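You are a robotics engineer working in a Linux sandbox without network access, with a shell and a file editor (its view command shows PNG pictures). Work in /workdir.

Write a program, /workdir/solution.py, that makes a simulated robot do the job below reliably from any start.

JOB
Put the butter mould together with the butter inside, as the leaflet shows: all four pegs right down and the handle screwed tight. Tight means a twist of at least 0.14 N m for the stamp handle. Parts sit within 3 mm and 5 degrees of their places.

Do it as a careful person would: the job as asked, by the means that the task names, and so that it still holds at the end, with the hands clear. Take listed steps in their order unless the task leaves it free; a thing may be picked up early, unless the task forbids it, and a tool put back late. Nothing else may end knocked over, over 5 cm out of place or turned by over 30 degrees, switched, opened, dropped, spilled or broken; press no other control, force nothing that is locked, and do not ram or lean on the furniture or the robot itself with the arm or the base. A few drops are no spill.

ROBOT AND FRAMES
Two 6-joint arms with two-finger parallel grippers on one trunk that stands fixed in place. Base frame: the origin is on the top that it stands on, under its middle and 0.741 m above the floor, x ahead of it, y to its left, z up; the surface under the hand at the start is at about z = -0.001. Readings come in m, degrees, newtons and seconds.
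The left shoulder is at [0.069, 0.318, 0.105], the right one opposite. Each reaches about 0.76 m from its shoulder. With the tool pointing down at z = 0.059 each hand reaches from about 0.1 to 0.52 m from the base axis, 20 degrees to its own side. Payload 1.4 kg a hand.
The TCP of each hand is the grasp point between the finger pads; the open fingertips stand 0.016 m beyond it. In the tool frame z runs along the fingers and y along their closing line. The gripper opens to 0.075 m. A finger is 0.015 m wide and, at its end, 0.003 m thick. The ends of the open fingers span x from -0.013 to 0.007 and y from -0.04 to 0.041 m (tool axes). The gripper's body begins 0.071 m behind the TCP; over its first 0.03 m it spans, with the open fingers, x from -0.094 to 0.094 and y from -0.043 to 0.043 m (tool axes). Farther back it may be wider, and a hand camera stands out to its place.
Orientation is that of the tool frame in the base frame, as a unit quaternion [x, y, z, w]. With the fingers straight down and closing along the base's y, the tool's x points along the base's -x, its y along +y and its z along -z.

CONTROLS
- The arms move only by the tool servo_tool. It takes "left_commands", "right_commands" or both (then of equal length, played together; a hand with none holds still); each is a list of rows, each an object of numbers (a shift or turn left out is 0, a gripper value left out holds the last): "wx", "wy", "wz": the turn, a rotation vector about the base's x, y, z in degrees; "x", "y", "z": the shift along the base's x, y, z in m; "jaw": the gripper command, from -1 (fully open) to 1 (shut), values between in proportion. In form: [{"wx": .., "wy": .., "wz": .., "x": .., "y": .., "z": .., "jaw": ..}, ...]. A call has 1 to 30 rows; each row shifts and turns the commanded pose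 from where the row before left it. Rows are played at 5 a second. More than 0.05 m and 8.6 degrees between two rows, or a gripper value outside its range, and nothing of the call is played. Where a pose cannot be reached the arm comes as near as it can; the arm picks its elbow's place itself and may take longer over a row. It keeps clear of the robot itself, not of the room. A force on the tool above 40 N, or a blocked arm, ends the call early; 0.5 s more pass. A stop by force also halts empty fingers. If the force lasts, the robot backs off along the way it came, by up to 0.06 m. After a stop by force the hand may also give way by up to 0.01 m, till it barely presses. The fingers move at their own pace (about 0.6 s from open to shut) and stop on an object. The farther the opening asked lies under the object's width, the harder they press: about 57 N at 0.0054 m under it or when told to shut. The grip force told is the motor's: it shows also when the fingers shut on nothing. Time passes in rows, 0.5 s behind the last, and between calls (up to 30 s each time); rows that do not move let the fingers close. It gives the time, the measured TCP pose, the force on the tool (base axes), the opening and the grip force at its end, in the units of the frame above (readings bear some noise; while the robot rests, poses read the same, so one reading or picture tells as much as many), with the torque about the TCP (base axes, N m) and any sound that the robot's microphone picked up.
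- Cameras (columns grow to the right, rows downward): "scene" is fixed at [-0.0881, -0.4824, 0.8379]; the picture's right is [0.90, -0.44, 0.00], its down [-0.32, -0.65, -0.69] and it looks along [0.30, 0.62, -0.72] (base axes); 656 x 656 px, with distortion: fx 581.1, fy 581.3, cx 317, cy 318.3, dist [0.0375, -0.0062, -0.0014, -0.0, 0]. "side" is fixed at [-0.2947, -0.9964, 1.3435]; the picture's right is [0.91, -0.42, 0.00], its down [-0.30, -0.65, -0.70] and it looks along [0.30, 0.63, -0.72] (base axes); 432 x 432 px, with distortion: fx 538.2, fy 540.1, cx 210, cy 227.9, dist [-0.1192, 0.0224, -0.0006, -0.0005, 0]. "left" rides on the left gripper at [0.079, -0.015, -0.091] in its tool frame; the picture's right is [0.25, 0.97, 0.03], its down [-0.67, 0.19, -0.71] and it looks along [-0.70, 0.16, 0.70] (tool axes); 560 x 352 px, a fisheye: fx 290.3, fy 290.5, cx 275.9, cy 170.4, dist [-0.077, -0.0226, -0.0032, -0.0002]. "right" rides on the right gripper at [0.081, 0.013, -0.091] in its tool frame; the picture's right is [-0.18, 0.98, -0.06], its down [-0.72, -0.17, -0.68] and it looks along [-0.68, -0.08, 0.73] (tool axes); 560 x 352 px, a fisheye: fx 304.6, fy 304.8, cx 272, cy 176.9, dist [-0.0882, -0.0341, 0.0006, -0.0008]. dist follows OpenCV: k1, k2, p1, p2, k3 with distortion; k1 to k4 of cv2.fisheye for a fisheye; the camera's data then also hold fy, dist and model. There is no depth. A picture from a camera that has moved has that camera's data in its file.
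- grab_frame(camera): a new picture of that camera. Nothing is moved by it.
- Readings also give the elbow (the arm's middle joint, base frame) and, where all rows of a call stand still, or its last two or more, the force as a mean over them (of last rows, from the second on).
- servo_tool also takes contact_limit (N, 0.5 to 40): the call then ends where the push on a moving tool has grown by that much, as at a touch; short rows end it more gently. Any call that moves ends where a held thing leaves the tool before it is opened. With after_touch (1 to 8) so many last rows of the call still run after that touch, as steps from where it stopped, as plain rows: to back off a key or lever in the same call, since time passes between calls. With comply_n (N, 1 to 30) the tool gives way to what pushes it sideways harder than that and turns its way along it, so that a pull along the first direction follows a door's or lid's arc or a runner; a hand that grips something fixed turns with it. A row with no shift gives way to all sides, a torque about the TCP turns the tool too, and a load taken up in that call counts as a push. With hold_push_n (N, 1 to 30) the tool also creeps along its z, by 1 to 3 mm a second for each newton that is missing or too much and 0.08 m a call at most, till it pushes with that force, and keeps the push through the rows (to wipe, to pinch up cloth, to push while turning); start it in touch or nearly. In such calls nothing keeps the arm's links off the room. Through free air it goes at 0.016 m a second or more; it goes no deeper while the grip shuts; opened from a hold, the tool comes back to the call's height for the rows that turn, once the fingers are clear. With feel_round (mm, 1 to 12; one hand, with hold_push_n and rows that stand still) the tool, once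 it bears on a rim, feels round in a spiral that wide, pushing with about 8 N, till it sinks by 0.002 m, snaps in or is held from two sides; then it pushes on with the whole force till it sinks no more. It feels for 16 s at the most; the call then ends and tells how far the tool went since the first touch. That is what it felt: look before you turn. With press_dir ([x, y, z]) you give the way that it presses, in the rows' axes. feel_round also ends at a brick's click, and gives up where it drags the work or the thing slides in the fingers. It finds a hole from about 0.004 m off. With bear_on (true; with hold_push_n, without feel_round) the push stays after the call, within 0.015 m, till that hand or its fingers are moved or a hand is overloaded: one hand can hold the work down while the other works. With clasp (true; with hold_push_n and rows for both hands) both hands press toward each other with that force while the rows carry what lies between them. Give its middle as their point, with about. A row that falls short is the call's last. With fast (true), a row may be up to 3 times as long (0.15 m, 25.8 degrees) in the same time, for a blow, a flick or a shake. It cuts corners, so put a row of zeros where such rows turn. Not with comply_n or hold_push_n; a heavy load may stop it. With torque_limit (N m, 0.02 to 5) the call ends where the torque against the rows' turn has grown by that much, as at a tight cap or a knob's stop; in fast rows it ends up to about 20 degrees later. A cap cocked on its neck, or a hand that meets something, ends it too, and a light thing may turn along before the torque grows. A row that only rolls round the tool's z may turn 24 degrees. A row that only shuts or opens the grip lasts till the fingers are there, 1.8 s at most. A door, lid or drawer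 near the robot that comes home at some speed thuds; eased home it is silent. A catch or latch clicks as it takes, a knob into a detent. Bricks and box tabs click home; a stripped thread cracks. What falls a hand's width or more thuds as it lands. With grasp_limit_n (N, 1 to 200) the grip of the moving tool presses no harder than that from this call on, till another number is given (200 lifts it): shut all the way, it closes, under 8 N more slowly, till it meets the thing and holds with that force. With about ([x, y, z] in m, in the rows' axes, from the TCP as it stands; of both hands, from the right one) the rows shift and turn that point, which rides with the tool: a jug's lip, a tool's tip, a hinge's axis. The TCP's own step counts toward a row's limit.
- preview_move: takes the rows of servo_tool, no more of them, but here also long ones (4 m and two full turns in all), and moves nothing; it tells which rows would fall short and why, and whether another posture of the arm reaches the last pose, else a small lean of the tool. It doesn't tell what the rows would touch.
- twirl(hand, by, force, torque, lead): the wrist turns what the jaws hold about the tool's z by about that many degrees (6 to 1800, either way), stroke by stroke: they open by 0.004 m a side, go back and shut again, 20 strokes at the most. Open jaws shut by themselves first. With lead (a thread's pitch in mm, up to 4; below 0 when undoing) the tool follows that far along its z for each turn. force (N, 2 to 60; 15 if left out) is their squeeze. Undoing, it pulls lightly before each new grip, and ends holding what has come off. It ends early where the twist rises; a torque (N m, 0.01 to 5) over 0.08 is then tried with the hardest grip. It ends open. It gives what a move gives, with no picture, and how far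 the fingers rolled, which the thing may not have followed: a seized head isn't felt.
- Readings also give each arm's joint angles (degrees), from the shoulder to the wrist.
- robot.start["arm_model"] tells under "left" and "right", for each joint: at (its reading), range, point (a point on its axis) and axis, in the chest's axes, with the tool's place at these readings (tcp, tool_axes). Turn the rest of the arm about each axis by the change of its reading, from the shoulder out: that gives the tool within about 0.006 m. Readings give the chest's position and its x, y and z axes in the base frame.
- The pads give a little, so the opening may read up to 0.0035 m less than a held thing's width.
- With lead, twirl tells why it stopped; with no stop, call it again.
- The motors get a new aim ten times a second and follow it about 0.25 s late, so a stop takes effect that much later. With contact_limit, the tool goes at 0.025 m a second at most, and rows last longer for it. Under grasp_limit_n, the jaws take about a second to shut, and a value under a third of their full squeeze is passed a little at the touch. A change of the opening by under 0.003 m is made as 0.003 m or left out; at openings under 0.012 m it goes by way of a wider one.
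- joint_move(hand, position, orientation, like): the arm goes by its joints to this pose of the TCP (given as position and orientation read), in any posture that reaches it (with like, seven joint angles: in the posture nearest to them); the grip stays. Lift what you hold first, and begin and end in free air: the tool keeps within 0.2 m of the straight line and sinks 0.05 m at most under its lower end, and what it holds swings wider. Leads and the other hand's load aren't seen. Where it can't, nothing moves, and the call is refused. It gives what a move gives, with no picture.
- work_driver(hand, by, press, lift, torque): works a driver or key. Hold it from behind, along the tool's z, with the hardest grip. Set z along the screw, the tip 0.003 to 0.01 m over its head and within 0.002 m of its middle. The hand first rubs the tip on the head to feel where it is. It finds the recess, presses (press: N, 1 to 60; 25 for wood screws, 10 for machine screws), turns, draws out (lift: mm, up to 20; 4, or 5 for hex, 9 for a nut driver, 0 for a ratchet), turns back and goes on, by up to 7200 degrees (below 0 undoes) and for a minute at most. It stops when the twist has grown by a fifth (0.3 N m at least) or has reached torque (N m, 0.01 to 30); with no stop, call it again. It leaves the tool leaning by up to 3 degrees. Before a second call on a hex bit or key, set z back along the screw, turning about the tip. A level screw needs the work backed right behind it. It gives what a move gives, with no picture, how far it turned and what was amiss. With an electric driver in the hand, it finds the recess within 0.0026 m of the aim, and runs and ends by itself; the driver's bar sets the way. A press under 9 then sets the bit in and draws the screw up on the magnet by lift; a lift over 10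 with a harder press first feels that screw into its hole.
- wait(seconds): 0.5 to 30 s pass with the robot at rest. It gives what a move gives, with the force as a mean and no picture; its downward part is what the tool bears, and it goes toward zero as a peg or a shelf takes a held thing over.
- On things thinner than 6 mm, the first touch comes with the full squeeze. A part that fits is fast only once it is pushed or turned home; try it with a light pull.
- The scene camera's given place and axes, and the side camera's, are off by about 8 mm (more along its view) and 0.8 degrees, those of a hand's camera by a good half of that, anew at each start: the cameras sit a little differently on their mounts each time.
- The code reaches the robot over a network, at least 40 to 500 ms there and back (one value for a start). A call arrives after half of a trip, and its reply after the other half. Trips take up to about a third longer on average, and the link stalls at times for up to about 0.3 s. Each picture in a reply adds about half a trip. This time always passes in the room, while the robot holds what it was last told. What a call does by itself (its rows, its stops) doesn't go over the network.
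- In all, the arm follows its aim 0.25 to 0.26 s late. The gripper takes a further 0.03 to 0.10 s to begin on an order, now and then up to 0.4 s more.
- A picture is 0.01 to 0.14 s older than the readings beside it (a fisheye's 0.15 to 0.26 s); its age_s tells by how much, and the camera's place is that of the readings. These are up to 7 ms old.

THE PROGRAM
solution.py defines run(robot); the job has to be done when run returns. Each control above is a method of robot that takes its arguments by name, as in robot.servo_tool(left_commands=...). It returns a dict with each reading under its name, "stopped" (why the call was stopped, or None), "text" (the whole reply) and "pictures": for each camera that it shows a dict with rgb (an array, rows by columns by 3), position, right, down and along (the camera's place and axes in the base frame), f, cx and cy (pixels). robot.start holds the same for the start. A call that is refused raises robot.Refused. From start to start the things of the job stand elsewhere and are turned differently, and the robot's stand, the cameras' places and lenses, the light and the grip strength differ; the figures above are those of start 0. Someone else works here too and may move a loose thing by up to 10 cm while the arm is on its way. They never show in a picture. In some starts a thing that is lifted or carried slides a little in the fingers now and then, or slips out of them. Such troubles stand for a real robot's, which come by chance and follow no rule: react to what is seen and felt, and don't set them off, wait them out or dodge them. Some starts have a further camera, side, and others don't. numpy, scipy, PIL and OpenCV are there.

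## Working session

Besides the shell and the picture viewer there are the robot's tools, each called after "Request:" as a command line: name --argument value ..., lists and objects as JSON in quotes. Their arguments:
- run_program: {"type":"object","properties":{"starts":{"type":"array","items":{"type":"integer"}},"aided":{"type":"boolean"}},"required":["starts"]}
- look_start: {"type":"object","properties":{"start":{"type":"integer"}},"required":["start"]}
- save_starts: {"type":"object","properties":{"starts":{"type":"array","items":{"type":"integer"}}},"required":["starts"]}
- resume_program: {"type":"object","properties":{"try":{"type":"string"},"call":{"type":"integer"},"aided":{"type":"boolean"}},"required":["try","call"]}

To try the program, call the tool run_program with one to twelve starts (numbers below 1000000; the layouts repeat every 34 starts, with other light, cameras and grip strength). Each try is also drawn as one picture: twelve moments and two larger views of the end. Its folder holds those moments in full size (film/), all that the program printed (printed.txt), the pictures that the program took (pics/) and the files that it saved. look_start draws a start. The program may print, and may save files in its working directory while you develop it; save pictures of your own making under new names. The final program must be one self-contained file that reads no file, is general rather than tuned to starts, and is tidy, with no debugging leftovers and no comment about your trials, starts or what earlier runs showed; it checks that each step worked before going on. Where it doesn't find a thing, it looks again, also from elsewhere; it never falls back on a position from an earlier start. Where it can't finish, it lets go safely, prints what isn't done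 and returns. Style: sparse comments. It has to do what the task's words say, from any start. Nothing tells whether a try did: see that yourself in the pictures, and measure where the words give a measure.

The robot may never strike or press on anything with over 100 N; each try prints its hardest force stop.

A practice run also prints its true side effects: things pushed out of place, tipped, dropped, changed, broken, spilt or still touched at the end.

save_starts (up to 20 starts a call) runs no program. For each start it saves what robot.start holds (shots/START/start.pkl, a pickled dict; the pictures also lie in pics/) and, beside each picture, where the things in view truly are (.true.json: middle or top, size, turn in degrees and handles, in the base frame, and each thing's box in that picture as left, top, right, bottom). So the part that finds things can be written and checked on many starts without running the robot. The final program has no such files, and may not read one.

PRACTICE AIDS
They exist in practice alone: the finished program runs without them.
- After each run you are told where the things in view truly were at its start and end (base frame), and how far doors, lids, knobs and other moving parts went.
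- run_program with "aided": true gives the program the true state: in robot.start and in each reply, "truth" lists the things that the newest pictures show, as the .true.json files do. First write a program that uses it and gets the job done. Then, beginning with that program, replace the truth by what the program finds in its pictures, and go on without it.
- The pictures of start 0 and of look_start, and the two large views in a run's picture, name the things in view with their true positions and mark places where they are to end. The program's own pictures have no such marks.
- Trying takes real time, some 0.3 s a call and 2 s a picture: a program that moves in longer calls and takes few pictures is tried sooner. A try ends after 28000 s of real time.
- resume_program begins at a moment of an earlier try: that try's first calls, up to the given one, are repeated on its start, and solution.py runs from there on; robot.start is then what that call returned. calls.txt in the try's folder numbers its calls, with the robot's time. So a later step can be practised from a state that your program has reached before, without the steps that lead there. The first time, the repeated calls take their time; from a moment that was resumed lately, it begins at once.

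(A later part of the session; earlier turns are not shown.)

Request:
run_program --starts '[1,6,13,16,17,20,22,24,26,30,33,15]' --aided true

```text
start 1: the program ran to its end; ended at 1012 s after 586 calls; force stops 0; side effects: none; picture: runs/018_start1/film.png
truly, at the start (base frame, m): mould board middle [0.43, 0.249, 0.007], turned -120.0 degrees; long side middle [0.7, 0.329, 0.034], turned 24.0 degrees; long side middle [0.721, 0.281, 0.034], turned 24.0 degrees; end piece middle [0.658, 0.424, 0.034], turned 24.0 degrees; end piece middle [0.679, 0.376, 0.034], turned 24.0 degrees; peg middle [0.163, 0.163, 0.032], turned 30.0 degrees; peg middle [0.121, 0.144, 0.032], turned 13.0 degrees; peg middle [0.078, 0.126, 0.032], turned 4.0 degrees; peg middle [0.036, 0.107, 0.032], turned 163.0 degrees; butter block middle [0.207, -0.069, 0.02], turned -35.0 degrees; butter stamp middle [0.412, -0.064, 0.008], turned 174.0 degrees; stamp handle middle [0.561, 0.132, 0.008], turned -132.0 degrees; slotted holder middle [0.689, 0.352, 0.003], turned -156.0 degrees; butter tile middle [0.277, -0.017, -0.004], turned 47.0 degrees; leaflet middle [0.67, -0.093, 0.125], turned -140.0 degrees; peg holder middle [0.099, 0.135, 0.01], turned -156.0 degrees
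truly, at the end (base frame, m): mould board middle [0.433, 0.249, 0.007], turned -119.0 degrees; long side middle [0.464, 0.23, 0.045], turned 61.0 degrees; long side middle [0.395, 0.255, 0.045], turned 61.0 degrees; end piece middle [0.397, 0.182, 0.045], turned -25.0 degrees; end piece middle [0.463, 0.303, 0.044], turned -28.0 degrees; peg middle [0.163, 0.163, 0.032], turned 30.0 degrees; peg middle [0.121, 0.144, 0.032], turned 13.0 degrees; peg middle [0.168, 0.059, -0.001], turned 92.0 degrees; peg middle [0.036, 0.107, 0.032], turned 163.0 degrees; butter block middle [0.207, -0.069, 0.02], turned -35.0 degrees; butter stamp middle [0.412, -0.064, 0.008], turned 174.0 degrees; stamp handle middle [0.561, 0.132, 0.008], turned -132.0 degrees
Giving up: the peg does not go into its place.
Not done: peg not in its place, peg not in its place, peg not in its place, peg not in its place, butter not in its place, stamp not in its place, handle not in its place, handle not tight.

start 6: the program ran to its end; ended at 1506 s after 704 calls; force stops 0; side effects: none; picture: runs/018_start6/film.png
truly, at the start (base frame, m): 
truly, at the end (base frame, m): mould board middle [0.278, 0.14, 0.013], turned -172.0 degrees; long side middle [0.272, 0.177, 0.05], turned -172.0 degrees; long side middle [0.282, 0.104, 0.05], turned 8.0 degrees; end piece middle [0.215, 0.132, 0.05], turned -82.0 degrees; end piece middle [0.339, 0.149, 0.05], turned -82.0 degrees; peg middle [0.207, 0.094, 0.066], turned -101.0 degrees; peg middle [0.197, 0.166, 0.066], turned -33.0 degrees; peg middle [0.358, 0.115, 0.066], turned -155.0 degrees; peg middle [0.347, 0.188, 0.066], turned -7.0 degrees; butter block middle [0.276, 0.141, 0.05], turned -171.0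 degrees; butter stamp middle [0.276, 0.142, 0.088], turned 9.0 degrees; stamp handle middle [0.276, 0.142, 0.114], turned -155.0 degrees; slotted holder middle [0.323, 0.425, 0.009], turned -84.0 degrees; peg holder middle [0.215, -0.087, 0.016], turned -103.0 degrees
The mould is together and the handle is tight.

start 13: the program ran to its end; ended at 1300 s after 638 calls; force stops 0; side effects: none; picture: runs/018_start13/film.png
truly, at the start (base frame, m): mould board middle [0.285, 0.331, 0.007], turned 128.0 degrees; long side middle [0.585, 0.464, 0.034], turned 15.0 degrees; long side middle [0.599, 0.414, 0.034], turned 15.0 degrees; end piece middle [0.557, 0.565, 0.034], turned 16.0 degrees; end piece middle [0.571, 0.514, 0.034], turned 15.0 degrees; peg middle [0.256, 0.112, 0.032], turned 39.0 degrees; peg middle [0.223, 0.08, 0.032], turned 155.0 degrees; peg middle [0.19, 0.048, 0.032], turned 134.0 degrees; peg middle [0.157, 0.016, 0.032], turned -123.0 degrees; butter block middle [0.323, -0.092, 0.022], turned 121.0 degrees; butter stamp middle [0.412, 0.097, 0.008], turned -1.0 degrees; stamp handle middle [0.487, 0.199, 0.007], turned -95.0 degrees; butter tile middle [0.303, -0.049, -0.004], turned -122.0 degrees; leaflet middle [0.654, -0.011, 0.124], turned -137.0 degrees; peg holder middle [0.206, 0.064, 0.01], turned -136.0 degrees; slotted holder middle [0.578, 0.489, 0.003], turned -165.0 degrees
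truly, at the end (base frame, m): mould board middle [0.285, 0.331, 0.007], turned 128.0 degrees; long side middle [0.314, 0.354, 0.044], turned -52.0 degrees; long side middle [0.256, 0.309, 0.044], turned -52.0 degrees; end piece middle [0.247, 0.38, 0.044], turned 38.0 degrees; end piece middle [0.323, 0.282, 0.044], turned 38.0 degrees; peg middle [0.21, 0.369, 0.06], turned -57.0 degrees; peg middle [0.267, 0.413, 0.06], turned 57.0 degrees; peg middle [0.303, 0.249, 0.06], turned -171.0 degrees; peg middle [0.36, 0.294, 0.06], turned 23.0 degrees; butter block middle [0.284, 0.332, 0.044], turned 131.0 degrees; butter stamp middle [0.286, 0.33, 0.082], turned 126.0 degrees; stamp handle middle [0.286, 0.33, 0.107], turned -121.0 degrees
The mould is together and the handle is tight.

start 16: the program ran to its end; ended at 1521 s after 666 calls; force stops 0; side effects: none; picture: runs/018_start16/film.png
truly, at the start (base frame, m): mould board middle [0.294, 0.145, 0.01], turned -89.0 degrees; long side middle [0.283, 0.395, 0.037], turned 97.0 degrees; long side middle [0.334, 0.403, 0.037], turned 98.0 degrees; end piece middle [0.18, 0.38, 0.037], turned 98.0 degrees; end piece middle [0.231, 0.388, 0.037], turned 98.0 degrees; peg middle [0.189, -0.11, 0.035], turned -30.0 degrees; peg middle [0.197, -0.155, 0.035], turned -180.0 degrees; peg middle [0.205, -0.2, 0.035], turned 97.0 degrees; peg middle [0.213, -0.245, 0.035], turned -148.0 degrees; butter block middle [0.142, 0.02, 0.017], turned -66.0 degrees; butter stamp middle [0.452, 0.058, 0.011], turned 110.0 degrees; stamp handle middle [0.466, 0.185, 0.01], turned -69.0 degrees; butter tile middle [0.418, -0.152, -0.001], turned -66.0 degrees; slotted holder middle [0.257, 0.392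, 0.006], turned -82.0 degrees; peg holder middle [0.201, -0.177, 0.013], turned -80.0 degrees; leaflet middle [0.651, 0.107, 0.127], turned -81.0 degrees
truly, at the end (base frame, m): mould board middle [0.294, 0.145, 0.01], turned -89.0 degrees; long side middle [0.258, 0.144, 0.047], turned 90.0 degrees; long side middle [0.331, 0.145, 0.047], turned 90.0 degrees; end piece middle [0.293, 0.206, 0.047], turned 0.0 degrees; end piece middle [0.294, 0.083, 0.047], turned -179.0 degrees; peg middle [0.331, 0.069, 0.063], turned -165.0 degrees; peg middle [0.258, 0.068, 0.063], turned -134.0 degrees; peg middle [0.331, 0.221, 0.063], turned 87.0 degrees; peg middle [0.257, 0.22, 0.063], turned -160.0 degrees; butter block middle [0.294, 0.146, 0.047], turned -88.0 degrees; butter stamp middle [0.293, 0.145, 0.085], turned 91.0 degrees; stamp handle middle [0.293, 0.145, 0.11], turned 73.0 degrees; slotted holder middle [0.257, 0.392, 0.006], turned -82.0 degrees
The mould is together and the handle is tight.

start 17: the program ran to its end; ended at 482 s after 133 calls; force stops 0; side effects: none; picture: runs/018_start17/film.png
truly, at the start (base frame, m): mould board middle [0.32, 0.201, 0.014], turned -168.0 degrees; long side middle [0.658, 0.18, 0.041], turned 24.0 degrees; long side middle [0.679, 0.133, 0.041], turned 24.0 degrees; end piece middle [0.615, 0.275, 0.041], turned 24.0 degrees; end piece middle [0.636, 0.228, 0.041], turned 24.0 degrees; peg middle [0.251, -0.027, 0.039], turned -48.0 degrees; peg middle [0.218, -0.059, 0.039], turned -169.0 degrees; peg middle [0.185, -0.091, 0.039], turned -89.0 degrees; peg middle [0.152, -0.123, 0.039], turned 68.0 degrees; butter block middle [0.107, 0.139, 0.021], turned 14.0 degrees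; butter stamp middle [0.33, -0.092, 0.023], turned 44.0 degrees; stamp handle middle [0.483, 0.077, 0.015], turned 36.0 degrees; peg holder middle [0.202, -0.075, 0.017], turned -136.0 degrees; leaflet middle [0.554, -0.174, 0.132], turned -134.0 degrees; butter tile middle [0.391, -0.062, 0.003], turned -151.0 degrees; slotted holder middle [0.647, 0.204, 0.01], turned -156.0 degrees
truly, at the end (base frame, m): mould board middle [0.32, 0.201, 0.014], turned -168.0 degrees; long side middle [0.658, 0.18, 0.041], turned 24.0 degrees; long side middle [0.679, 0.133, 0.041], turned 24.0 degrees; end piece middle [0.615, 0.275, 0.041], turned 24.0 degrees; end piece middle [0.636, 0.228, 0.041], turned 24.0 degrees; peg middle [0.251, -0.027, 0.039], turned -48.0 degrees; peg middle [0.218, -0.059, 0.039], turned -169.0 degrees; peg middle [0.185, -0.091, 0.039], turned -89.0 degrees; peg middle [0.152, -0.123, 0.039], turned 68.0 degrees; butter block middle [0.107, 0.139, 0.021], turned 14.0 degrees; butter stamp middle [0.33, -0.092, 0.023], turned 44.0 degrees; stamp handle middle [0.483, 0.077, 0.015], turned 36.0 degrees
Giving up: no hand can take the long side.
Not done: long side not in its place, end piece not in its place, long side not in its place, end piece not in its place, peg not in its place, peg not in its place, peg not in its place, peg not in its place, butter not in its place, stamp not in its place, handle not in its place, handle not tight.

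start 20: the program ran to its end; ended at 2050 s after 805 calls; force stops 1, the hardest at 61 N; side effects: none; picture: runs/018_start20/film.png
truly, at the start (base frame, m): mould board middle [0.191, 0.178, 0.013], turned -95.0 degrees; long side middle [0.422, 0.423, 0.04], turned -86.0 degrees; long side middle [0.474, 0.426, 0.04], turned 93.0 degrees; end piece middle [0.318, 0.416, 0.04], turned 93.0 degrees; end piece middle [0.37, 0.419, 0.04], turned 93.0 degrees; peg middle [0.208, -0.092, 0.038], turned -164.0 degrees; peg middle [0.19, -0.135, 0.038], turned 23.0 degrees; peg middle [0.172, -0.177, 0.038], turned 173.0 degrees; peg middle [0.154, -0.219, 0.038], turned -149.0 degrees; butter block middle [0.393, -0.231, 0.02], turned -167.0 degrees; butter stamp middle [0.491, 0.008, 0.014], turned 26.0 degrees; stamp handle middle [0.397, 0.149, 0.014], turned 144.0 degrees; butter tile middle [0.341, -0.124, 0.002], turned -94.0 degrees; slotted holder middle [0.396, 0.421, 0.009], turned -87.0 degrees; peg holder middle [0.181, -0.156, 0.016], turned -113.0 degrees; leaflet middle [0.695, 0.034, 0.131], turned -89.0 degrees
truly, at the end (base frame, m): mould board middle [0.244, 0.155, 0.013], turned -72.0 degrees; long side middle [0.211, 0.14, 0.05], turned -72.0 degrees; long side middle [0.277, 0.171, 0.05], turned 108.0 degrees; end piece middle [0.222, 0.225, 0.05], turned -169.0 degrees; end piece middle [0.264, 0.095, 0.05], turned -156.0 degrees; peg middle [0.235, 0.068, 0.066], turned -82.0 degrees; peg middle [0.302, 0.099, 0.07], turned -171.0 degrees; peg middle [0.254, 0.244, 0.066], turned 55.0 degrees; peg middle [0.213, 0.153, 0.089], turned -153.0 degrees; butter block middle [0.393, -0.231, 0.02], turned -167.0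 degrees; butter stamp middle [0.491, 0.008, 0.014], turned 26.0 degrees; stamp handle middle [0.397, 0.149, 0.014], turned 144.0 degrees; slotted holder middle [0.397, 0.421, 0.009], turned -87.0 degrees; apple cider bottle middle [0.259, -0.875, 0.073], turned -94.0 degrees
Giving up: the peg does not go into its place.
Not done: peg not in its place, butter not in its place, stamp not in its place, handle not in its place, handle not tight.

start 22: the program ran to its end; ended at 1786 s after 926 calls; force stops 0; side effects: none; picture: runs/018_start22/film.png
truly, at the start (base frame, m): mould board middle [0.181, 0.092, 0.013], turned 87.0 degrees; long side middle [0.341, 0.347, 0.04], turned 99.0 degrees; long side middle [0.392, 0.355, 0.04], turned 99.0 degrees; end piece middle [0.238, 0.331, 0.04], turned 99.0 degrees; end piece middle [0.29, 0.339, 0.04], turned 99.0 degrees; peg middle [0.26, -0.139, 0.038], turned 62.0 degrees; peg middle [0.232, -0.175, 0.038], turned -3.0 degrees; peg middle [0.203, -0.21, 0.038], turned -175.0 degrees; peg middle [0.174, -0.246, 0.038], turned -98.0 degrees; butter block middle [0.298, -0.347, 0.02], turned -164.0 degrees; butter stamp middle [0.399, 0.007, 0.014], turned -65.0 degrees; stamp handle middle [0.446, 0.225, 0.014], turned -141.0 degrees; slotted holder middle [0.315, 0.343, 0.009], turned -81.0 degrees; butter tile middle [0.348, -0.213, 0.002], turned -93.0 degrees; peg holder middle [0.217, -0.192, 0.016], turned -129.0 degrees; leaflet middle [0.696, 0.06, 0.131], turned -102.0 degrees
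truly, at the end (base frame, m): mould board middle [0.18, 0.092, 0.013], turned 87.0 degrees; long side middle [0.217, 0.088, 0.05], turned -93.0 degrees; long side middle [0.144, 0.092, 0.05], turned 87.0 degrees; end piece middle [0.184, 0.153, 0.05], turned -3.0 degrees; end piece middle [0.178, 0.029, 0.05], turned -3.0 degrees; peg middle [0.14, 0.016, 0.066], turned 72.0 degrees; peg middle [0.213, 0.012, 0.066], turned 162.0 degrees; peg middle [0.221, 0.164, 0.066], turned -18.0 degrees; peg middle [0.148, 0.168, 0.066], turned 162.0 degrees; butter stamp middle [0.18, 0.09, 0.088], turned -93.0 degrees; stamp handle middle [0.18, 0.09, 0.114], turned 40.0 degrees; slotted holder middle [0.317, 0.343, 0.009], turned -81.0 degrees; peg holder middle [0.218, -0.193, 0.016], turned -129.0 degrees
The mould is together and the handle is tight.

start 24: the program ran to its end; ended at 890 s after 357 calls; force stops 0; side effects: none; picture: runs/018_start24/film.png
truly, at the start (base frame, m): mould board middle [0.243, 0.124, 0.013], turned -24.0 degrees; long side middle [0.467, 0.32, 0.04], turned 94.0 degrees; long side middle [0.519, 0.323, 0.04], turned 94.0 degrees; end piece middle [0.364, 0.313, 0.04], turned 94.0 degrees; end piece middle [0.416, 0.317, 0.04], turned 93.0 degrees; peg middle [0.291, -0.186, 0.038], turned -31.0 degrees; peg middle [0.292, -0.232, 0.038], turned 56.0 degrees; peg middle [0.293, -0.278, 0.038], turned -159.0 degrees; peg middle [0.294, -0.324, 0.038], turned -152.0 degrees; butter block middle [0.166, -0.116, 0.02], turned -111.0 degrees; butter stamp middle [0.47, 0.045, 0.014], turned 123.0 degrees; stamp handle middle [0.476, 0.173, 0.014], turned -15.0 degrees; slotted holder middle [0.441, 0.318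, 0.009], turned -86.0 degrees; butter tile middle [0.437, -0.21, 0.002], turned -136.0 degrees; peg holder middle [0.293, -0.255, 0.016], turned -89.0 degrees; leaflet middle [0.69, -0.017, 0.131], turned -96.0 degrees
truly, at the end (base frame, m): mould board middle [0.243, 0.124, 0.013], turned -24.0 degrees; long side middle [0.258, 0.158, 0.05], turned -24.0 degrees; long side middle [0.228, 0.091, 0.05], turned -24.0 degrees; end piece middle [0.3, 0.099, 0.05], turned 66.0 degrees; end piece middle [0.187, 0.15, 0.05], turned 66.0 degrees; peg middle [0.157, 0.156, 0.025], turned 132.0 degrees; peg middle [0.327, 0.126, 0.066], turned -95.0 degrees; peg middle [0.294, -0.279, 0.038], turned -159.0 degrees; peg middle [0.297, 0.061, 0.066], turned 152.0 degrees; butter block middle [0.166, -0.116, 0.02], turned -111.0 degrees; butter stamp middle [0.47, 0.045, 0.014], turned 123.0 degrees; stamp handle middle [0.476, 0.173, 0.014], turned -15.0 degrees; peg holder middle [0.293, -0.256, 0.016], turned -89.0 degrees
Giving up: no hand can take the peg.
Not done: peg not in its place, peg not in its place, butter not in its place, stamp not in its place, handle not in its place, handle not tight.

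start 26: the program ran to its end; ended at 762 s after 358 calls; force stops 0; side effects: none; picture: runs/018_start26/film.png
truly, at the start (base frame, m): mould board middle [0.281, 0.042, 0.013], turned 99.0 degrees; long side middle [0.319, 0.354, 0.04], turned 129.0 degrees; long side middle [0.36, 0.386, 0.04], turned 129.0 degrees; end piece middle [0.238, 0.289, 0.04], turned 129.0 degrees; end piece middle [0.279, 0.321, 0.04], turned 129.0 degrees; peg middle [0.147, -0.143, 0.038], turned 159.0 degrees; peg middle [0.146, -0.189, 0.038], turned -164.0 degrees; peg middle [0.145, -0.235, 0.038], turned -57.0 degrees; peg middle [0.144, -0.281, 0.038], turned -42.0 degrees; butter block middle [0.396, -0.198, 0.028], turned 23.0 degrees; butter stamp middle [0.494, -0.045, 0.014], turned -47.0 degrees; stamp handle middle [0.432, 0.137, 0.014], turned -91.0 degrees; butter tile middle [0.364, -0.247, 0.002], turned -93.0 degrees; slotted holder middle [0.299, 0.337, 0.009], turned -51.0 degrees; peg holder middle [0.146, -0.212, 0.016], turned -91.0 degrees; leaflet middle [0.685, 0.111, 0.131], turned -87.0 degrees
truly, at the end (base frame, m): mould board middle [0.281, 0.041, 0.013], turned 99.0 degrees; long side middle [0.317, 0.047, 0.05], turned 99.0 degrees; long side middle [0.245, 0.035, 0.05], turned 99.0 degrees; end piece middle [0.291, -0.02, 0.05], turned -171.0 degrees; end piece middle [0.27, 0.103, 0.05], turned -171.0 degrees; peg middle [0.329, -0.028, 0.066], turned -126.0 degrees; peg middle [0.257, -0.04, 0.066], turned 176.0 degrees; peg middle [0.305, 0.121, 0.066], turned -75.0 degrees; peg middle [0.146, -0.281, 0.038], turned -41.0 degrees; butter block middle [0.396, -0.198, 0.028], turned 23.0 degrees; butter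 stamp middle [0.494, -0.045, 0.014], turned -47.0 degrees; stamp handle middle [0.432, 0.137, 0.014], turned -91.0 degrees; slotted holder middle [0.3, 0.338, 0.009], turned -51.0 degrees; peg holder middle [0.147, -0.212, 0.016], turned -91.0 degrees
Giving up: the arm is stopped on its way.
Not done: peg not in its place, butter not in its place, stamp not in its place, handle not in its place, handle not tight.

start 30: the program ran to its end; ended at 1525 s after 697 calls; force stops 0; side effects: none; picture: runs/018_start30/film.png
truly, at the start (base frame, m): mould board middle [0.365, -0.2, 0.005], turned -45.0 degrees; long side middle [0.251, 0.061, 0.032], turned 89.0 degrees; long side middle [0.303, 0.061, 0.032], turned 89.0 degrees; end piece middle [0.147, 0.062, 0.032], turned 89.0 degrees; end piece middle [0.199, 0.062, 0.032], turned 89.0 degrees; peg middle [0.43, -0.401, 0.03], turned 94.0 degrees; peg middle [0.473, -0.419, 0.03], turned -160.0 degrees; peg middle [0.515, -0.437, 0.03], turned 123.0 degrees; peg middle [0.557, -0.454, 0.03], turned -76.0 degrees; butter block middle [0.536, -0.62, 0.012], turned -118.0 degrees; butter stamp middle [0.536, -0.136, 0.006], turned -68.0 degrees; stamp handle middle [0.476, -0.004, 0.006], turned 83.0 degrees; lid middle [0.317, 0.394, 0.116], turned -7.0 degrees; stoneware jar middle [0.317, 0.394, 0.051], turned -7.0 degrees; peg holder middle [0.494, -0.428, 0.008], turned -23.0 degrees; slotted holder middle [0.225, 0.062, 0.001], turned -91.0 degrees
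truly, at the end (base frame, m): mould board middle [0.366, -0.2, 0.005], turned -45.0 degrees; long side middle [0.34, -0.226, 0.042], turned -45.0 degrees; long side middle [0.391, -0.174, 0.042], turned -45.0 degrees; end piece middle [0.411, -0.244, 0.042], turned 45.0 degrees; end piece middle [0.323, -0.156, 0.042], turned 45.0 degrees; peg middle [0.445, -0.228, 0.058], turned 120.0 degrees; peg middle [0.394, -0.28, 0.058], turned -30.0 degrees; peg middle [0.337, -0.121, 0.058], turned -21.0 degrees; peg middle [0.287, -0.172, 0.058], turned -97.0 degrees; butter block middle [0.364, -0.199, 0.042], turned -46.0 degrees; butter stamp middle [0.367, -0.202, 0.08], turned 133.0 degrees; stamp handle middle [0.367, -0.202, 0.106], turned 117.0 degrees; lid middle [0.317, 0.394, 0.116], turned -7.0 degrees; stoneware jar middle [0.317, 0.394, 0.051], turned -7.0 degrees
The mould is together and the handle is tight.

start 33: the program ran to its end; ended at 1803 s after 902 calls; force stops 0; side effects: none; picture: runs/018_start33/film.png
truly, at the start (base frame, m): mould board middle [0.44, 0.291, 0.006], turned -71.0 degrees; long side middle [0.732, 0.252, 0.033], turned 22.0 degrees; long side middle [0.752, 0.204, 0.033], turned -159.0 degrees; end piece middle [0.692, 0.348, 0.033], turned 22.0 degrees; end piece middle [0.712, 0.3, 0.033], turned 22.0 degrees; peg middle [0.295, 0.232, 0.031], turned -39.0 degrees; peg middle [0.249, 0.227, 0.031], turned -173.0 degrees; peg middle [0.204, 0.223, 0.031], turned 38.0 degrees; peg middle [0.158, 0.219, 0.031], turned -80.0 degrees; butter block middle [0.213, 0.333, 0.013], turned 88.0 degrees; butter stamp middle [0.454, 0.078, 0.007], turned 145.0 degrees; stamp handle middle [0.609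, 0.04, 0.006], turned 19.0 degrees; leaflet middle [0.499, -0.166, 0.123], turned 172.0 degrees; peg holder middle [0.226, 0.225, 0.009], turned -175.0 degrees; butter tile middle [0.223, 0.11, -0.005], turned -176.0 degrees; slotted holder middle [0.722, 0.276, 0.002], turned -158.0 degrees
truly, at the end (base frame, m): mould board middle [0.437, 0.29, 0.006], turned -71.0 degrees; long side middle [0.472, 0.301, 0.043], turned -71.0 degrees; long side middle [0.403, 0.276, 0.043], turned 109.0 degrees; end piece middle [0.458, 0.231, 0.043], turned 20.0 degrees; end piece middle [0.417, 0.348, 0.043], turned 19.0 degrees; peg middle [0.496, 0.229, 0.059], turned 94.0 degrees; peg middle [0.447, 0.372, 0.059], turned 154.0 degrees; peg middle [0.377, 0.348, 0.059], turned -26.0 degrees; peg middle [0.428, 0.204, 0.059], turned 2.0 degrees; butter block middle [0.437, 0.29, 0.043], turned -69.0 degrees; butter stamp middle [0.436, 0.289, 0.081], turned 110.0 degrees; stamp handle middle [0.436, 0.289, 0.106], turned 96.0 degrees; leaflet middle [0.499, -0.166, 0.123], turned 172.0 degrees; peg holder middle [0.226, 0.225, 0.009], turned -175.0 degrees
The mould is together and the handle is tight.

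start 15: the program ran to its end; ended at 1617 s after 659 calls; force stops 0; side effects: none; picture: runs/018_start15/film.png
truly, at the start (base frame, m): mould board middle [0.397, 0.208, 0.014], turned -105.0 degrees; long side middle [0.622, 0.407, 0.041], turned 27.0 degrees; long side middle [0.645, 0.361, 0.041], turned 27.0 degrees; end piece middle [0.575, 0.5, 0.041], turned 27.0 degrees; end piece middle [0.598, 0.453, 0.041], turned 27.0 degrees; peg middle [0.164, 0.181, 0.039], turned -26.0 degrees; peg middle [0.135, 0.145, 0.039], turned 50.0 degrees; peg middle [0.107, 0.109, 0.039], turned 20.0 degrees; peg middle [0.078, 0.073, 0.039], turned -130.0 degrees; butter block middle [0.42, -0.067, 0.021], turned -112.0 degrees; butter stamp middle [0.278, -0.093, 0.023], turned 153.0 degrees; stamp handle middle [0.516, 0.103, 0.014], turned 143.0 degrees; butter tile middle [0.273, -0.071, 0.003], turned -109.0 degrees; leaflet middle [0.627, -0.108, 0.131], turned -128.0 degrees; slotted holder middle [0.61, 0.43, 0.01], turned -153.0 degrees; peg holder middle [0.121, 0.127, 0.017], turned -128.0 degrees
truly, at the end (base frame, m): mould board middle [0.397, 0.209, 0.014], turned -106.0 degrees; long side middle [0.432, 0.198, 0.051], turned -106.0 degrees; long side middle [0.362, 0.218, 0.051], turned -106.0 degrees; end piece middle [0.38, 0.148, 0.051], turned -16.0 degrees; end piece middle [0.414, 0.267, 0.051], turned -16.0 degrees; peg middle [0.453, 0.27, 0.067], turned -2.0 degrees; peg middle [0.341, 0.145, 0.067], turned 75.0 degrees; peg middle [0.383, 0.291, 0.067], turned 106.0 degrees; peg middle [0.412, 0.125, 0.067], turned 13.0 degrees; butter block middle [0.396, 0.21, 0.051], turned -105.0 degrees; butter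 stamp middle [0.398, 0.209, 0.089], turned -108.0 degrees; stamp handle middle [0.398, 0.209, 0.114], turned -152.0 degrees
The mould is together and the handle is tight.
```

```bash
cd /workdir; cat > sm.sh <<'E'
for d in runs/$1; do echo "== $d"; grep -E "TROUBLE|LOST|SAYS|NOWAY|MEET|VERDICT|RESULT.*False|slide|Traceback|END" $d/dev.txt | sed -E 's/ +/ /g; s/VERDICT//' | cut -c1-${2:-170} | awk -v n=${3:-14} '{a[NR]=$0} END{for(i=1;i<=NR;i++) if(i<=n||i>NR-2) print a[i]; if(NR>n+2) print "...",NR}'; done
E
sh sm.sh '018_*' 190 9
```

```text
== runs/018_start1
[361 694s p82 m217] TROUBLE the peg does not go into its place
[470 844s p98 m233] TROUBLE the peg does not go into its place
[579 996s p114 m249] TROUBLE the peg does not go into its place
[579 996s p114 m249] Traceback (most recent call last):
[586 1012s p115 m249]  side 1.9/0, side 13.2/1, piece 15.1/4, piece 0.8/1, peg 206.7/0, peg 251.3/0, peg 249.6/90, peg 342.5/0, block 390.9/84, stamp 322.3/67, handle 200.2/85
[586 1012s p115 m249] END cpu 92
== runs/018_start13
[348 717s p86 m242] slide? 0.59 -> 0.70 [ 0.2 -0.1 -1.8 0. -1.7 0. ]
[383 777s p93 m267] slide? 0.57 -> 0.71 [-0.4 0. 0.1 -0. 0.4 -0. ]
[465 905s p111 m285] RESULT stamp False 0.89/140 c0.77 [ 1. 1.8 4.5 0.3 -7.1 1. ] true [-1.7 2.6 90. ] t0 err [-0.8 1. -4.5]
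[619 1271s p131 m305] SAYS servo_tool ['stopped in row 12 (left hand): the torque grew by the amount asked; the commanded pose is now the measured one'] stopped in row 12 (left hand): the to
[638 1300s p136 m309]  side 0.4/1, side 0.6/0, piece 1.0/0, piece 1.0/0, peg 1.1/0, peg 0.4/1, peg 0.4/0, peg 0.5/1, block 1.4/3, stamp 1.4/2, handle 1.7/0
[638 1300s p136 m309] END cpu 105
== runs/018_start15
[246 647s p66 m221] slide? 0.54 -> 0.62 [ 0.6 0.1 0.5 0.1 -0.7 0. ]
[349 844s p86 m259] slide? 0.51 -> 0.70 [-10.7 -0.7 -3.1 -0.4 13.9 0.1]
[351 847s p87 m278] slide? 0.47 -> 0.66 [-9.5 -0.5 -1.4 -0.4 14.3 0. ]
[361 862s p88 m297] slide? 0.48 -> 0.68 [-9.8 -0.4 -3.4 -0.3 12.8 0.1]
[378 899s p91 m300] SAYS servo_tool ['stopped in row 4 (left hand): the held thing left the tool; the commanded pose is now the measured one'] stopped in row 4 (left hand): the held thing le
[466 1098s p114 m323] RESULT handle False 0.19/104 c0.28 [ 3.3 -2.5 -0.9 0.2 -3.5 0. ] true [ 66.1 -150. 16. ] t86 err [ 64.7 -148.6 -108.6]
[468 1106s p115 m324] RESULT handle False 0.10/47 c0.35 [-0.3 -3.7 0.5 0.2 -0.4 -0. ] true [ 66.1 -150. 16. ] t86 err [ 67.3 -144.1 -110.1]
[470 1109s p116 m325] RESULT handle False 0.14/45 c0.13 [ 1.5 0.9 0.2 -0.4 0.7 -0. ] true [ 66.1 -150. 16. ] t86 err [ 65.1 -149.3 -109.8]
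[521 1242s p128 m359] RESULT handle False 0.90/45 c0.83 [-0.2 1. 3.5 0.5 0.3 0. ] true [ -1.2 -3.4 125. ] t0 err [-0.3 -2.1 -4.3]
[659 1616s p146 m376]  side 0.9/2, side 1.2/0, piece 2.4/0, piece 0.7/0, peg 1.6/2, peg 1.4/0, peg 0.9/0, peg 1.3/2, block 1.4/1, stamp 1.0/2, handle 1.4/0
[659 1616s p146 m376] END cpu 199
... 12
== runs/018_start16
[388 864s p94 m232] SAYS servo_tool ['stopped in row 3 (left hand): the held thing left the tool; the commanded pose is now the measured one'] stopped in row 3 (left hand): the held thing le
[591 1373s p129 m267] SAYS servo_tool ['stopped in row 13 (left hand): the torque grew by the amount asked; the commanded pose is now the measured one'] stopped in row 13 (left hand): the to
[666 1520s p146 m283]  side 0.8/1, side 0.7/1, piece 0.1/1, piece 1.5/0, peg 1.5/0, peg 1.0/0, peg 1.6/0, peg 1.0/0, block 1.0/1, stamp 1.0/0, handle 1.4/0
[666 1520s p146 m283] END cpu 130
== runs/018_start17
[131 475s p49 m184] TROUBLE no hand can take the long side
[131 475s p49 m184] TROUBLE no hand can take the long side
[131 475s p49 m184] TROUBLE no hand can take the long side
[131 475s p49 m184] Traceback (most recent call last):
[133 482s p50 m184]  side 330.9/12, side 353.0/12, piece 243.4/78, piece 256.9/78, peg 178.6/0, peg 213.3/0, peg 251.6/0, peg 292.1/0, block 223.9/2, stamp 300.5/32, handle 227.9/85
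[133 482s p50 m184] END cpu 84
== runs/018_start20
[262 646s p69 m227] slide? 0.56 -> 0.67 [ 0.6 0.6 -2.3 1.8 2. 0.1]
[264 648s p70 m246] slide? 0.58 -> 0.71 [ 1.5 -0.4 0.1 -0.5 -1.6 0. ]
[331 789s p83 m277] slide? 0.52 -> 0.64 [ 0.7 0.5 -0.6 0.4 -1. 0. ]
[333 791s p84 m296] slide? 0.56 -> 0.61 [ 5.3 1.5 -1.1 1.2 -5.5 -0. ]
[364 860s p89 m319] slide? 0.55 -> 0.67 [ 0.8 0.1 2.2 0.2 -1.1 -0. ]
[366 866s p90 m338] slide? 0.27 -> 0.52 [ 0.3 -0.1 2.7 -0.1 3.3 0. ]
[370 872s p91 m357] slide? 0.10 -> 0.39 [-7.4 -0.1 2. -0. 9.7 -0. ]
[380 888s p92 m376] slide? 0.28 -> 0.55 [-4.4 -0.2 -0.2 -0. 8.6 -0.1]
[385 898s p93 m395] slide? 0.18 -> 0.50 [-5.1 -0.1 6.6 -0. 13. -0. ]
[804 2049s p164 m1433]  side 4.1/0, side 5.0/0, piece 12.4/7, piece 2.3/6, peg 4.5/0, peg 6.1/4, peg 6.0/0, peg 72.0/90, block 414.8/85, stamp 296.8/82, handle 182.9/85
[804 2049s p164 m1433] END cpu 125
... 199
== runs/018_start22
[232 505s p61 m201] RESULT end piece False 0.83/111 c0.91 [ 3.7 0. 0.3 0.1 -3.2 0.1] true [61. 0.1 52. ] t0 err [-1.9 0.2 -0.3]
[395 750s p94 m234] TROUBLE the peg does not go into its place
[498 912s p112 m252] SAYS servo_tool ['stopped in row 3 (right hand): the held thing left the tool; the commanded pose is now the measured one'] stopped in row 3 (right hand): the held thing
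[654 1199s p139 m279] SAYS servo_tool ['stopped in row 13 (left hand): the torque grew by the amount asked; the commanded pose is now the measured one'] stopped in row 13 (left hand): the to
[698 1306s p143 m283] SAYS servo_tool ['stopped in row 7 (left hand): the torque grew by the amount asked; the commanded pose is now the measured one'] stopped in row 7 (left hand): the torq
[737 1383s p146 m286] SAYS servo_tool ['stopped in row 5 (left hand): the torque grew by the amount asked; the commanded pose is now the measured one'] stopped in row 5 (left hand): the torq
[799 1527s p149 m289] SAYS servo_tool ['stopped in row 18 (left hand): the torque grew by the amount asked; the commanded pose is now the measured one'] stopped in row 18 (left hand): the to
[808 1542s p150 m290] RESULT stamp False 0.73/85 c0.92 [-3.7 -1.1 -0.5 -0.5 0.3 -2.9] true [-5. -0.3 90. ] t0 err [-1.4 0.7 0.4]
[810 1546s p151 m291] RESULT stamp False 0.93/90 c0.90 [-4.1 0.2 -0.7 0.3 1.3 -2.7] true [-5. -0.3 90. ] t0 err [-1.3 -0.4 0.5]
[926 1786s p182 m321]  side 2.1/0, side 2.0/0, piece 0.8/0, piece 2.4/0, peg 2.5/0, peg 2.6/0, peg 1.6/0, peg 1.6/0, stamp 2.0/0, handle 2.0/0
[926 1786s p182 m321] END cpu 113
... 18
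== runs/018_start24
[301 764s p80 m238] slide? 0.54 -> 0.74 [ 0.1 0.7 -4.5 -1. -2.3 -0.1]
[328 830s p85 m261] slide? 0.50 -> 0.67 [ 7.1 12.8 -0.1 11.5 -6.6 -0.1]
[332 836s p86 m280] slide? 0.44 -> 0.58 [ 10.8 19.5 3.8 18.5 -10.4 0. ]
[336 842s p87 m299] slide? 0.50 -> 0.69 [ 10.6 19.3 2.5 18.3 -10.3 -0. ]
[344 858s p88 m300] RESULT peg False 0.27/18 c0.32 [-0.6 -0.1 0. -0.1 -0. 0. ] true [91.6 5.7 27. ] t90 err [ 16.9 42.3 -41. ]
[346 862s p89 m301] RESULT peg False 0.27/26 c0.06 [-2.5 -0.8 0.9 -0. 0.1 -0. ] true [91.6 5.7 27. ] t90 err [ 19.2 42.8 -41.9]
[348 866s p90 m302] RESULT peg False 0.33/23 c0.18 [ 1.6 -0.1 -0.9 -0. 1.3 -0. ] true [91.6 5.7 27. ] t90 err [ 14.1 42.2 -40.1]
[354 877s p93 m320] TROUBLE no hand can take the peg
[354 877s p93 m320] TROUBLE no hand can take the peg
[357 889s p94 m320]  side 0.5/0, side 0.5/0, piece 1.3/0, piece 1.2/0, peg 53.8/90, peg 0.8/0, peg 339.9/0, peg 1.3/0, block 253.8/87, stamp 251.5/33, handle 258.2/85
[357 889s p94 m320] END cpu 91
... 13
== runs/018_start26
[342 727s p87 m233] SAYS servo_tool ["right hand out of reach, approached as far as the arm can: row 16 (row 16: the arm would meet the robot's body; short by 0.025 m and 2.0 degrees)"] None
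[344 729s p87 m233] SAYS servo_tool ["right hand out of reach, approached as far as the arm can: row 3 (row 3: the arm would meet the robot's body; short by 0.011 m and 1.0 degrees)"] None
[345 730s p87 m233] TROUBLE the arm is stopped on its way
[348 744s p87 m233] SAYS servo_tool ['left hand out of reach, approached as far as the arm can: row 11 (row 11: the arm would meet the other arm; short by 0.004 m and 0.0 degrees)'] None
[350 746s p87 m233] SAYS servo_tool ['left hand out of reach, approached as far as the arm can: row 3 (row 3: the arm would meet the other arm; short by 0.016 m and 2.0 degrees)'] None
[351 747s p87 m233] TROUBLE the arm is stopped on its way
[352 750s p87 m233] SAYS servo_tool ['left hand out of reach, approached as far as the arm can: row 3 (row 3: the arm would meet the other arm; short by 0.019 m and 3.0 degrees)'] None
[354 752s p87 m233] SAYS servo_tool ['left hand out of reach, approached as far as the arm can: row 3 (row 3: the arm would meet the other arm; short by 0.018 m and 2.0 degrees)'] None
[355 753s p87 m233] TROUBLE the arm is stopped on its way
[358 762s p88 m233]  side 0.4/0, side 0.4/0, piece 0.9/0, piece 2.3/0, peg 0.1/0, peg 0.7/0, peg 0.6/0, peg 267.2/0, block 266.1/76, stamp 241.3/34, handle 205.0/85
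[358 762s p88 m233] END cpu 86
... 12
== runs/018_start30
[373 785s p93 m234] SAYS servo_tool ['stopped in row 9 (right hand): the held thing left the tool; the commanded pose is now the measured one'] stopped in row 9 (right hand): the held thing 
[375 790s p94 m253] slide? 0.07 -> 0.13 [15.5 1. 4.1 -0.1 -8.5 2.6]
[383 804s p95 m254] LOST butter
[437 927s p115 m347] slide? 0.37 -> 0.49 [-3.5 -0.3 -8. 1.1 1.9 -0.6]
[672 1489s p153 m385] SAYS servo_tool ['stopped in row 25 (right hand): the torque grew by the amount asked; the commanded pose is now the measured one'] stopped in row 25 (right hand): the 
[697 1524s p158 m389]  side 0.1/0, side 1.0/0, piece 2.1/0, piece 0.9/0, peg 0.6/0, peg 0.8/0, peg 1.5/0, peg 0.6/0, block 2.2/1, stamp 2.2/2, handle 2.2/0
[697 1524s p158 m389] END cpu 180
== runs/018_start33
[359 701s p77 m238] slide? 0.52 -> 0.66 [-0.4 -0.2 0.6 -0.2 -0. 0. ]
[363 706s p78 m257] slide? 0.43 -> 0.57 [-10.4 0.5 -4.1 0.2 13.2 0. ]
[482 892s p102 m281] RESULT peg False 0.69/31 c0.39 [-1.3 -0.4 2.6 0.8 -1.5 0. ] true [74.7 35.6 79. ] t5 err [ 5.3 -0.2 8.4]
[575 1059s p123 m302] LOST handle
[594 1107s p127 m328] LOST handle
[613 1155s p131 m354] LOST handle
[631 1210s p135 m380] SAYS servo_tool ['stopped in row 9 (left hand): the held thing left the tool; the commanded pose is now the measured one'] stopped in row 9 (left hand): the held thing 
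[631 1210s p135 m380] LOST handle
[797 1637s p159 m426] SAYS servo_tool ['stopped in row 15 (left hand): the torque grew by the amount asked; the commanded pose is now the measured one'] stopped in row 15 (left hand): the to
[902 1803s p184 m450]  side 1.0/0, side 2.2/0, piece 1.7/1, piece 0.4/0, peg 1.5/0, peg 1.4/0, peg 1.7/0, peg 2.8/0, block 0.0/2, stamp 1.4/1, handle 1.7/0
[902 1803s p184 m450] END cpu 213
... 14
== runs/018_start6
[232 561s p64 m222] slide? 0.49 -> 0.50 [-7.3 -0.4 1.6 -0.4 11.5 0.1]
[234 563s p65 m241] slide? 0.46 -> 0.62 [-1.2 -0.1 0.7 -0.2 3.8 0. ]
[239 570s p66 m260] slide? 0.56 -> 0.64 [ 15.4 1.3 -4.4 0.8 -16.8 -0.1]
[242 575s p67 m279] slide? 0.53 -> 0.56 [-0.3 -0.1 0.1 -0.1 0.4 0. ]
[246 580s p68 m298] slide? 0.54 -> 0.59 [-1. -0.2 -1.1 -0.3 2.5 0.1]
[249 585s p69 m317] slide? 0.53 -> 0.55 [ 10.6 0.7 -4.1 0.4 -14. -0. ]
[254 592s p70 m336] slide? 0.59 -> 0.61 [ 1.5 0.6 -4.7 0.5 2.4 0. ]
[257 596s p71 m355] slide? 0.55 -> 0.56 [-0.8 -0.2 -0.2 -0.2 1. 0. ]
[261 601s p72 m374] slide? 0.50 -> 0.59 [ 10.7 0.8 -5.4 0.5 -13.2 0.1]
[704 1506s p159 m568]  side 1.1/0, side 1.2/0, piece 2.6/0, piece 0.8/0, peg 1.5/0, peg 1.0/0, peg 0.8/0, peg 1.4/0, block 2.2/1, stamp 2.8/1, handle 2.8/0
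[704 1506s p159 m568] END cpu 118
... 21
```

```bash
cd /workdir && cat > dv.sh <<'E'
# dv.sh RUN from to [width]
awk -v a=$2 -v b=$3 '{n=substr($1,2)+0; if(n>=a&&n<=b) print}' runs/$1/dev.txt | grep -vE "${5:-  push|CHECKPOINT}" | sed -E 's/ +/ /g; s/\[ /[/g; s/ \]/]/g; s/ [0-9]+s p/ p/' | cut -c1-${4:-200}
E
sh dv.sh 018_start1 130 290 190 '  push|CHECKPOINT|find|look'
```

```text
[136 p44 m179] gripped 13.4 50.8 [-0.4 0.2 0.8 -0.8 -0.3 0.3]
[144 p47 m182] settled [-0.7 0. 13.2 0.3 1.3 -0.3] true [-1.8 37.1 65.] t1 err [-1.9 0.5 -0.2]
[147 p47 m182] settled [-0.8 0.2 14.6 0.1 0.7 -0.1] 
[149 p48 m183] pecked [-1.2 -0.6 6.1 0.4 0.4 -0.1] [-0.8 -0.3 0.] [0.9, 0.4, 0.8] true [-2.1 35.7 57.] t0 err [-1.2 -0.2 -1.1]
[150 p48 m183] pushed [-0.4 -0.1 0.7 0. 0.2 -0.2]
[155 p49 m184] RESULT long side True 0.88/85 c0.72 [-0.9 -0.6 1. 1. 0.1 -0.1] true [-1.3 36.2 52.] t0 err [-0.4 0.6 -1.]
[155 p49 m184] PLAN end piece left tilt 40 cost 6.2 direct
[157 p50 m185] part 0.90/65 c0.42 err [-3.1 1.9 -0.2]
[159 p51 m186] part 0.84/89 c0.27 err [-4.2 0.1 -0.1]
[167 p51 m186] gripped 11.2 50.9 [-2.1 0.4 -1.3 -0.6 -1.1 -0.1]
[177 p54 m189] felt 0.3 [-42.7 -1.6 0.5 0.4 -0. -0.7] true [-103.9 0. 53.] t0 err [-0.2 1.8 0.4]
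[179 p55 m190] settled [-36.1 -0.9 0.9 -0.1 0.9 0.4] true [-96.4 0.9 53.] t1 err [0.2 1.8 0.]
[187 p55 m190] settled [-37.8 -0.9 1. -0.2 1.4 -0.1] 
[189 p56 m191] pecked [-30.2 -0.2 1.1 -0.3 0.4 -0.] [0. -0.1 -0.4] [-1.8, -1.3, -2.3] true [-91. 1.7 53.] t0 err [-0. 1.8 -0.2]
[195 p56 m191] pushed [1.3 0. 1.3 0.1 -0.2 -0.2]
[200 p57 m192] RESULT end piece True 0.76/86 c0.65 [-0.4 -0.7 -0.4 0.1 0.4 -0.5] true [-61. 1.7 52.] t0 err [0.1 2.5 0.3]
[200 p57 m192] PLAN end piece left tilt 40 cost 6.7 direct
[202 p58 m193] part 0.92/75 c0.47 err [-6.8 -1.1 -0.1]
[204 p59 m194] part 0.89/83 c0.27 err [-5. -0.1 -0.1]
[211 p59 m194] gripped 11.2 51.1 [-0.8 -0.6 0.2 0.3 0.2 -0.3]
[219 p61 m196] felt 0.1 [42.8 1.2 0.1 -0.2 0.4 0.] true [103.9 -0. 52.] t0 err [-0.1 -1.3 -0.2]
[223 p62 m197] settled [39.3 -0.4 0.7 -0.5 1.5 0.3] true [101.3 -1.5 53.] t1 err [0.2 -1.4 0.2]
[224 p62 m197] settled [39.3 -0.6 0.7 -0.6 1.4 0.3] 
[226 p63 m198] pecked [31.5 -4.1 -0.1 0. 0.4 0.] [0. -0.4 -0.6] [4.4, 2.8, 0.9] true [91. -1.7 53.] t0 err [-1.7 2.5 1.]
[237 p63 m198] pushed [0.2 -1.6 3.5 -0.4 0.2 0.2]
[242 p64 m199] RESULT end piece True 0.82/68 c0.63 [1.5 -0.4 -0.4 -0.3 0.2 1.3] true [61.8 1. 52.] t0 err [-0.8 1.2 0.3]
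[242 p64 m199] PLAN peg left tilt 10 cost 1.8 direct
[244 p65 m200] part 0.88/30 c0.90 err [3.9 0.4 -0.]
[246 p66 m201] part 0.90/36 c0.89 err [3.6 0.7 -0.1]
[251 p66 m201] gripped 12.6 51.4 [-1.2 0.8 -1.1 0.3 -0.2 -0.3]
[260 p69 m204] settled [-2.2 3.2 50.4 -0.8 2.6 10.9] true [-79.1 -33. 118.] t1 err [-4.1 -0.5 -0.4]
[268 p69 m204] settled [-0.3 2.8 50.2 -1. -0.8 14.9] 
[270 p70 m205] pecked [0.2 2.5 50. -0.5 -0.9 14.5] [-0.4 2.7 0.] [-5.1, 1.7, 11.1] true [-78.1 -34.7 118.] t2 err [-3.4 -1.2 -0.1]
[275 p71 m206] settled [-0.4 2.1 50.1 -0.3 -0.1 14.7] true [-79. -35.2 118.] t2 err [-4.1 -1.2 -0.1]
[283 p71 m206] settled [0.8 1.2 49.9 -2. -0.4 22.2] 
[285 p72 m207] pecked [1. 0.9 50.5 -1.3 -1.5 22.6] [-1. 1.1 0.] [-5.4, 2.5, 10.6] true [-77.6 -35.6 118.] t2 err [-2.8 -1.2 -0.5]
[290 p73 m208] settled [-3.3 0.4 50.3 -0.2 0.5 10.] true [-80.2 -37.1 118.] t0 err [-2.1 -1.2 -0.3]
```

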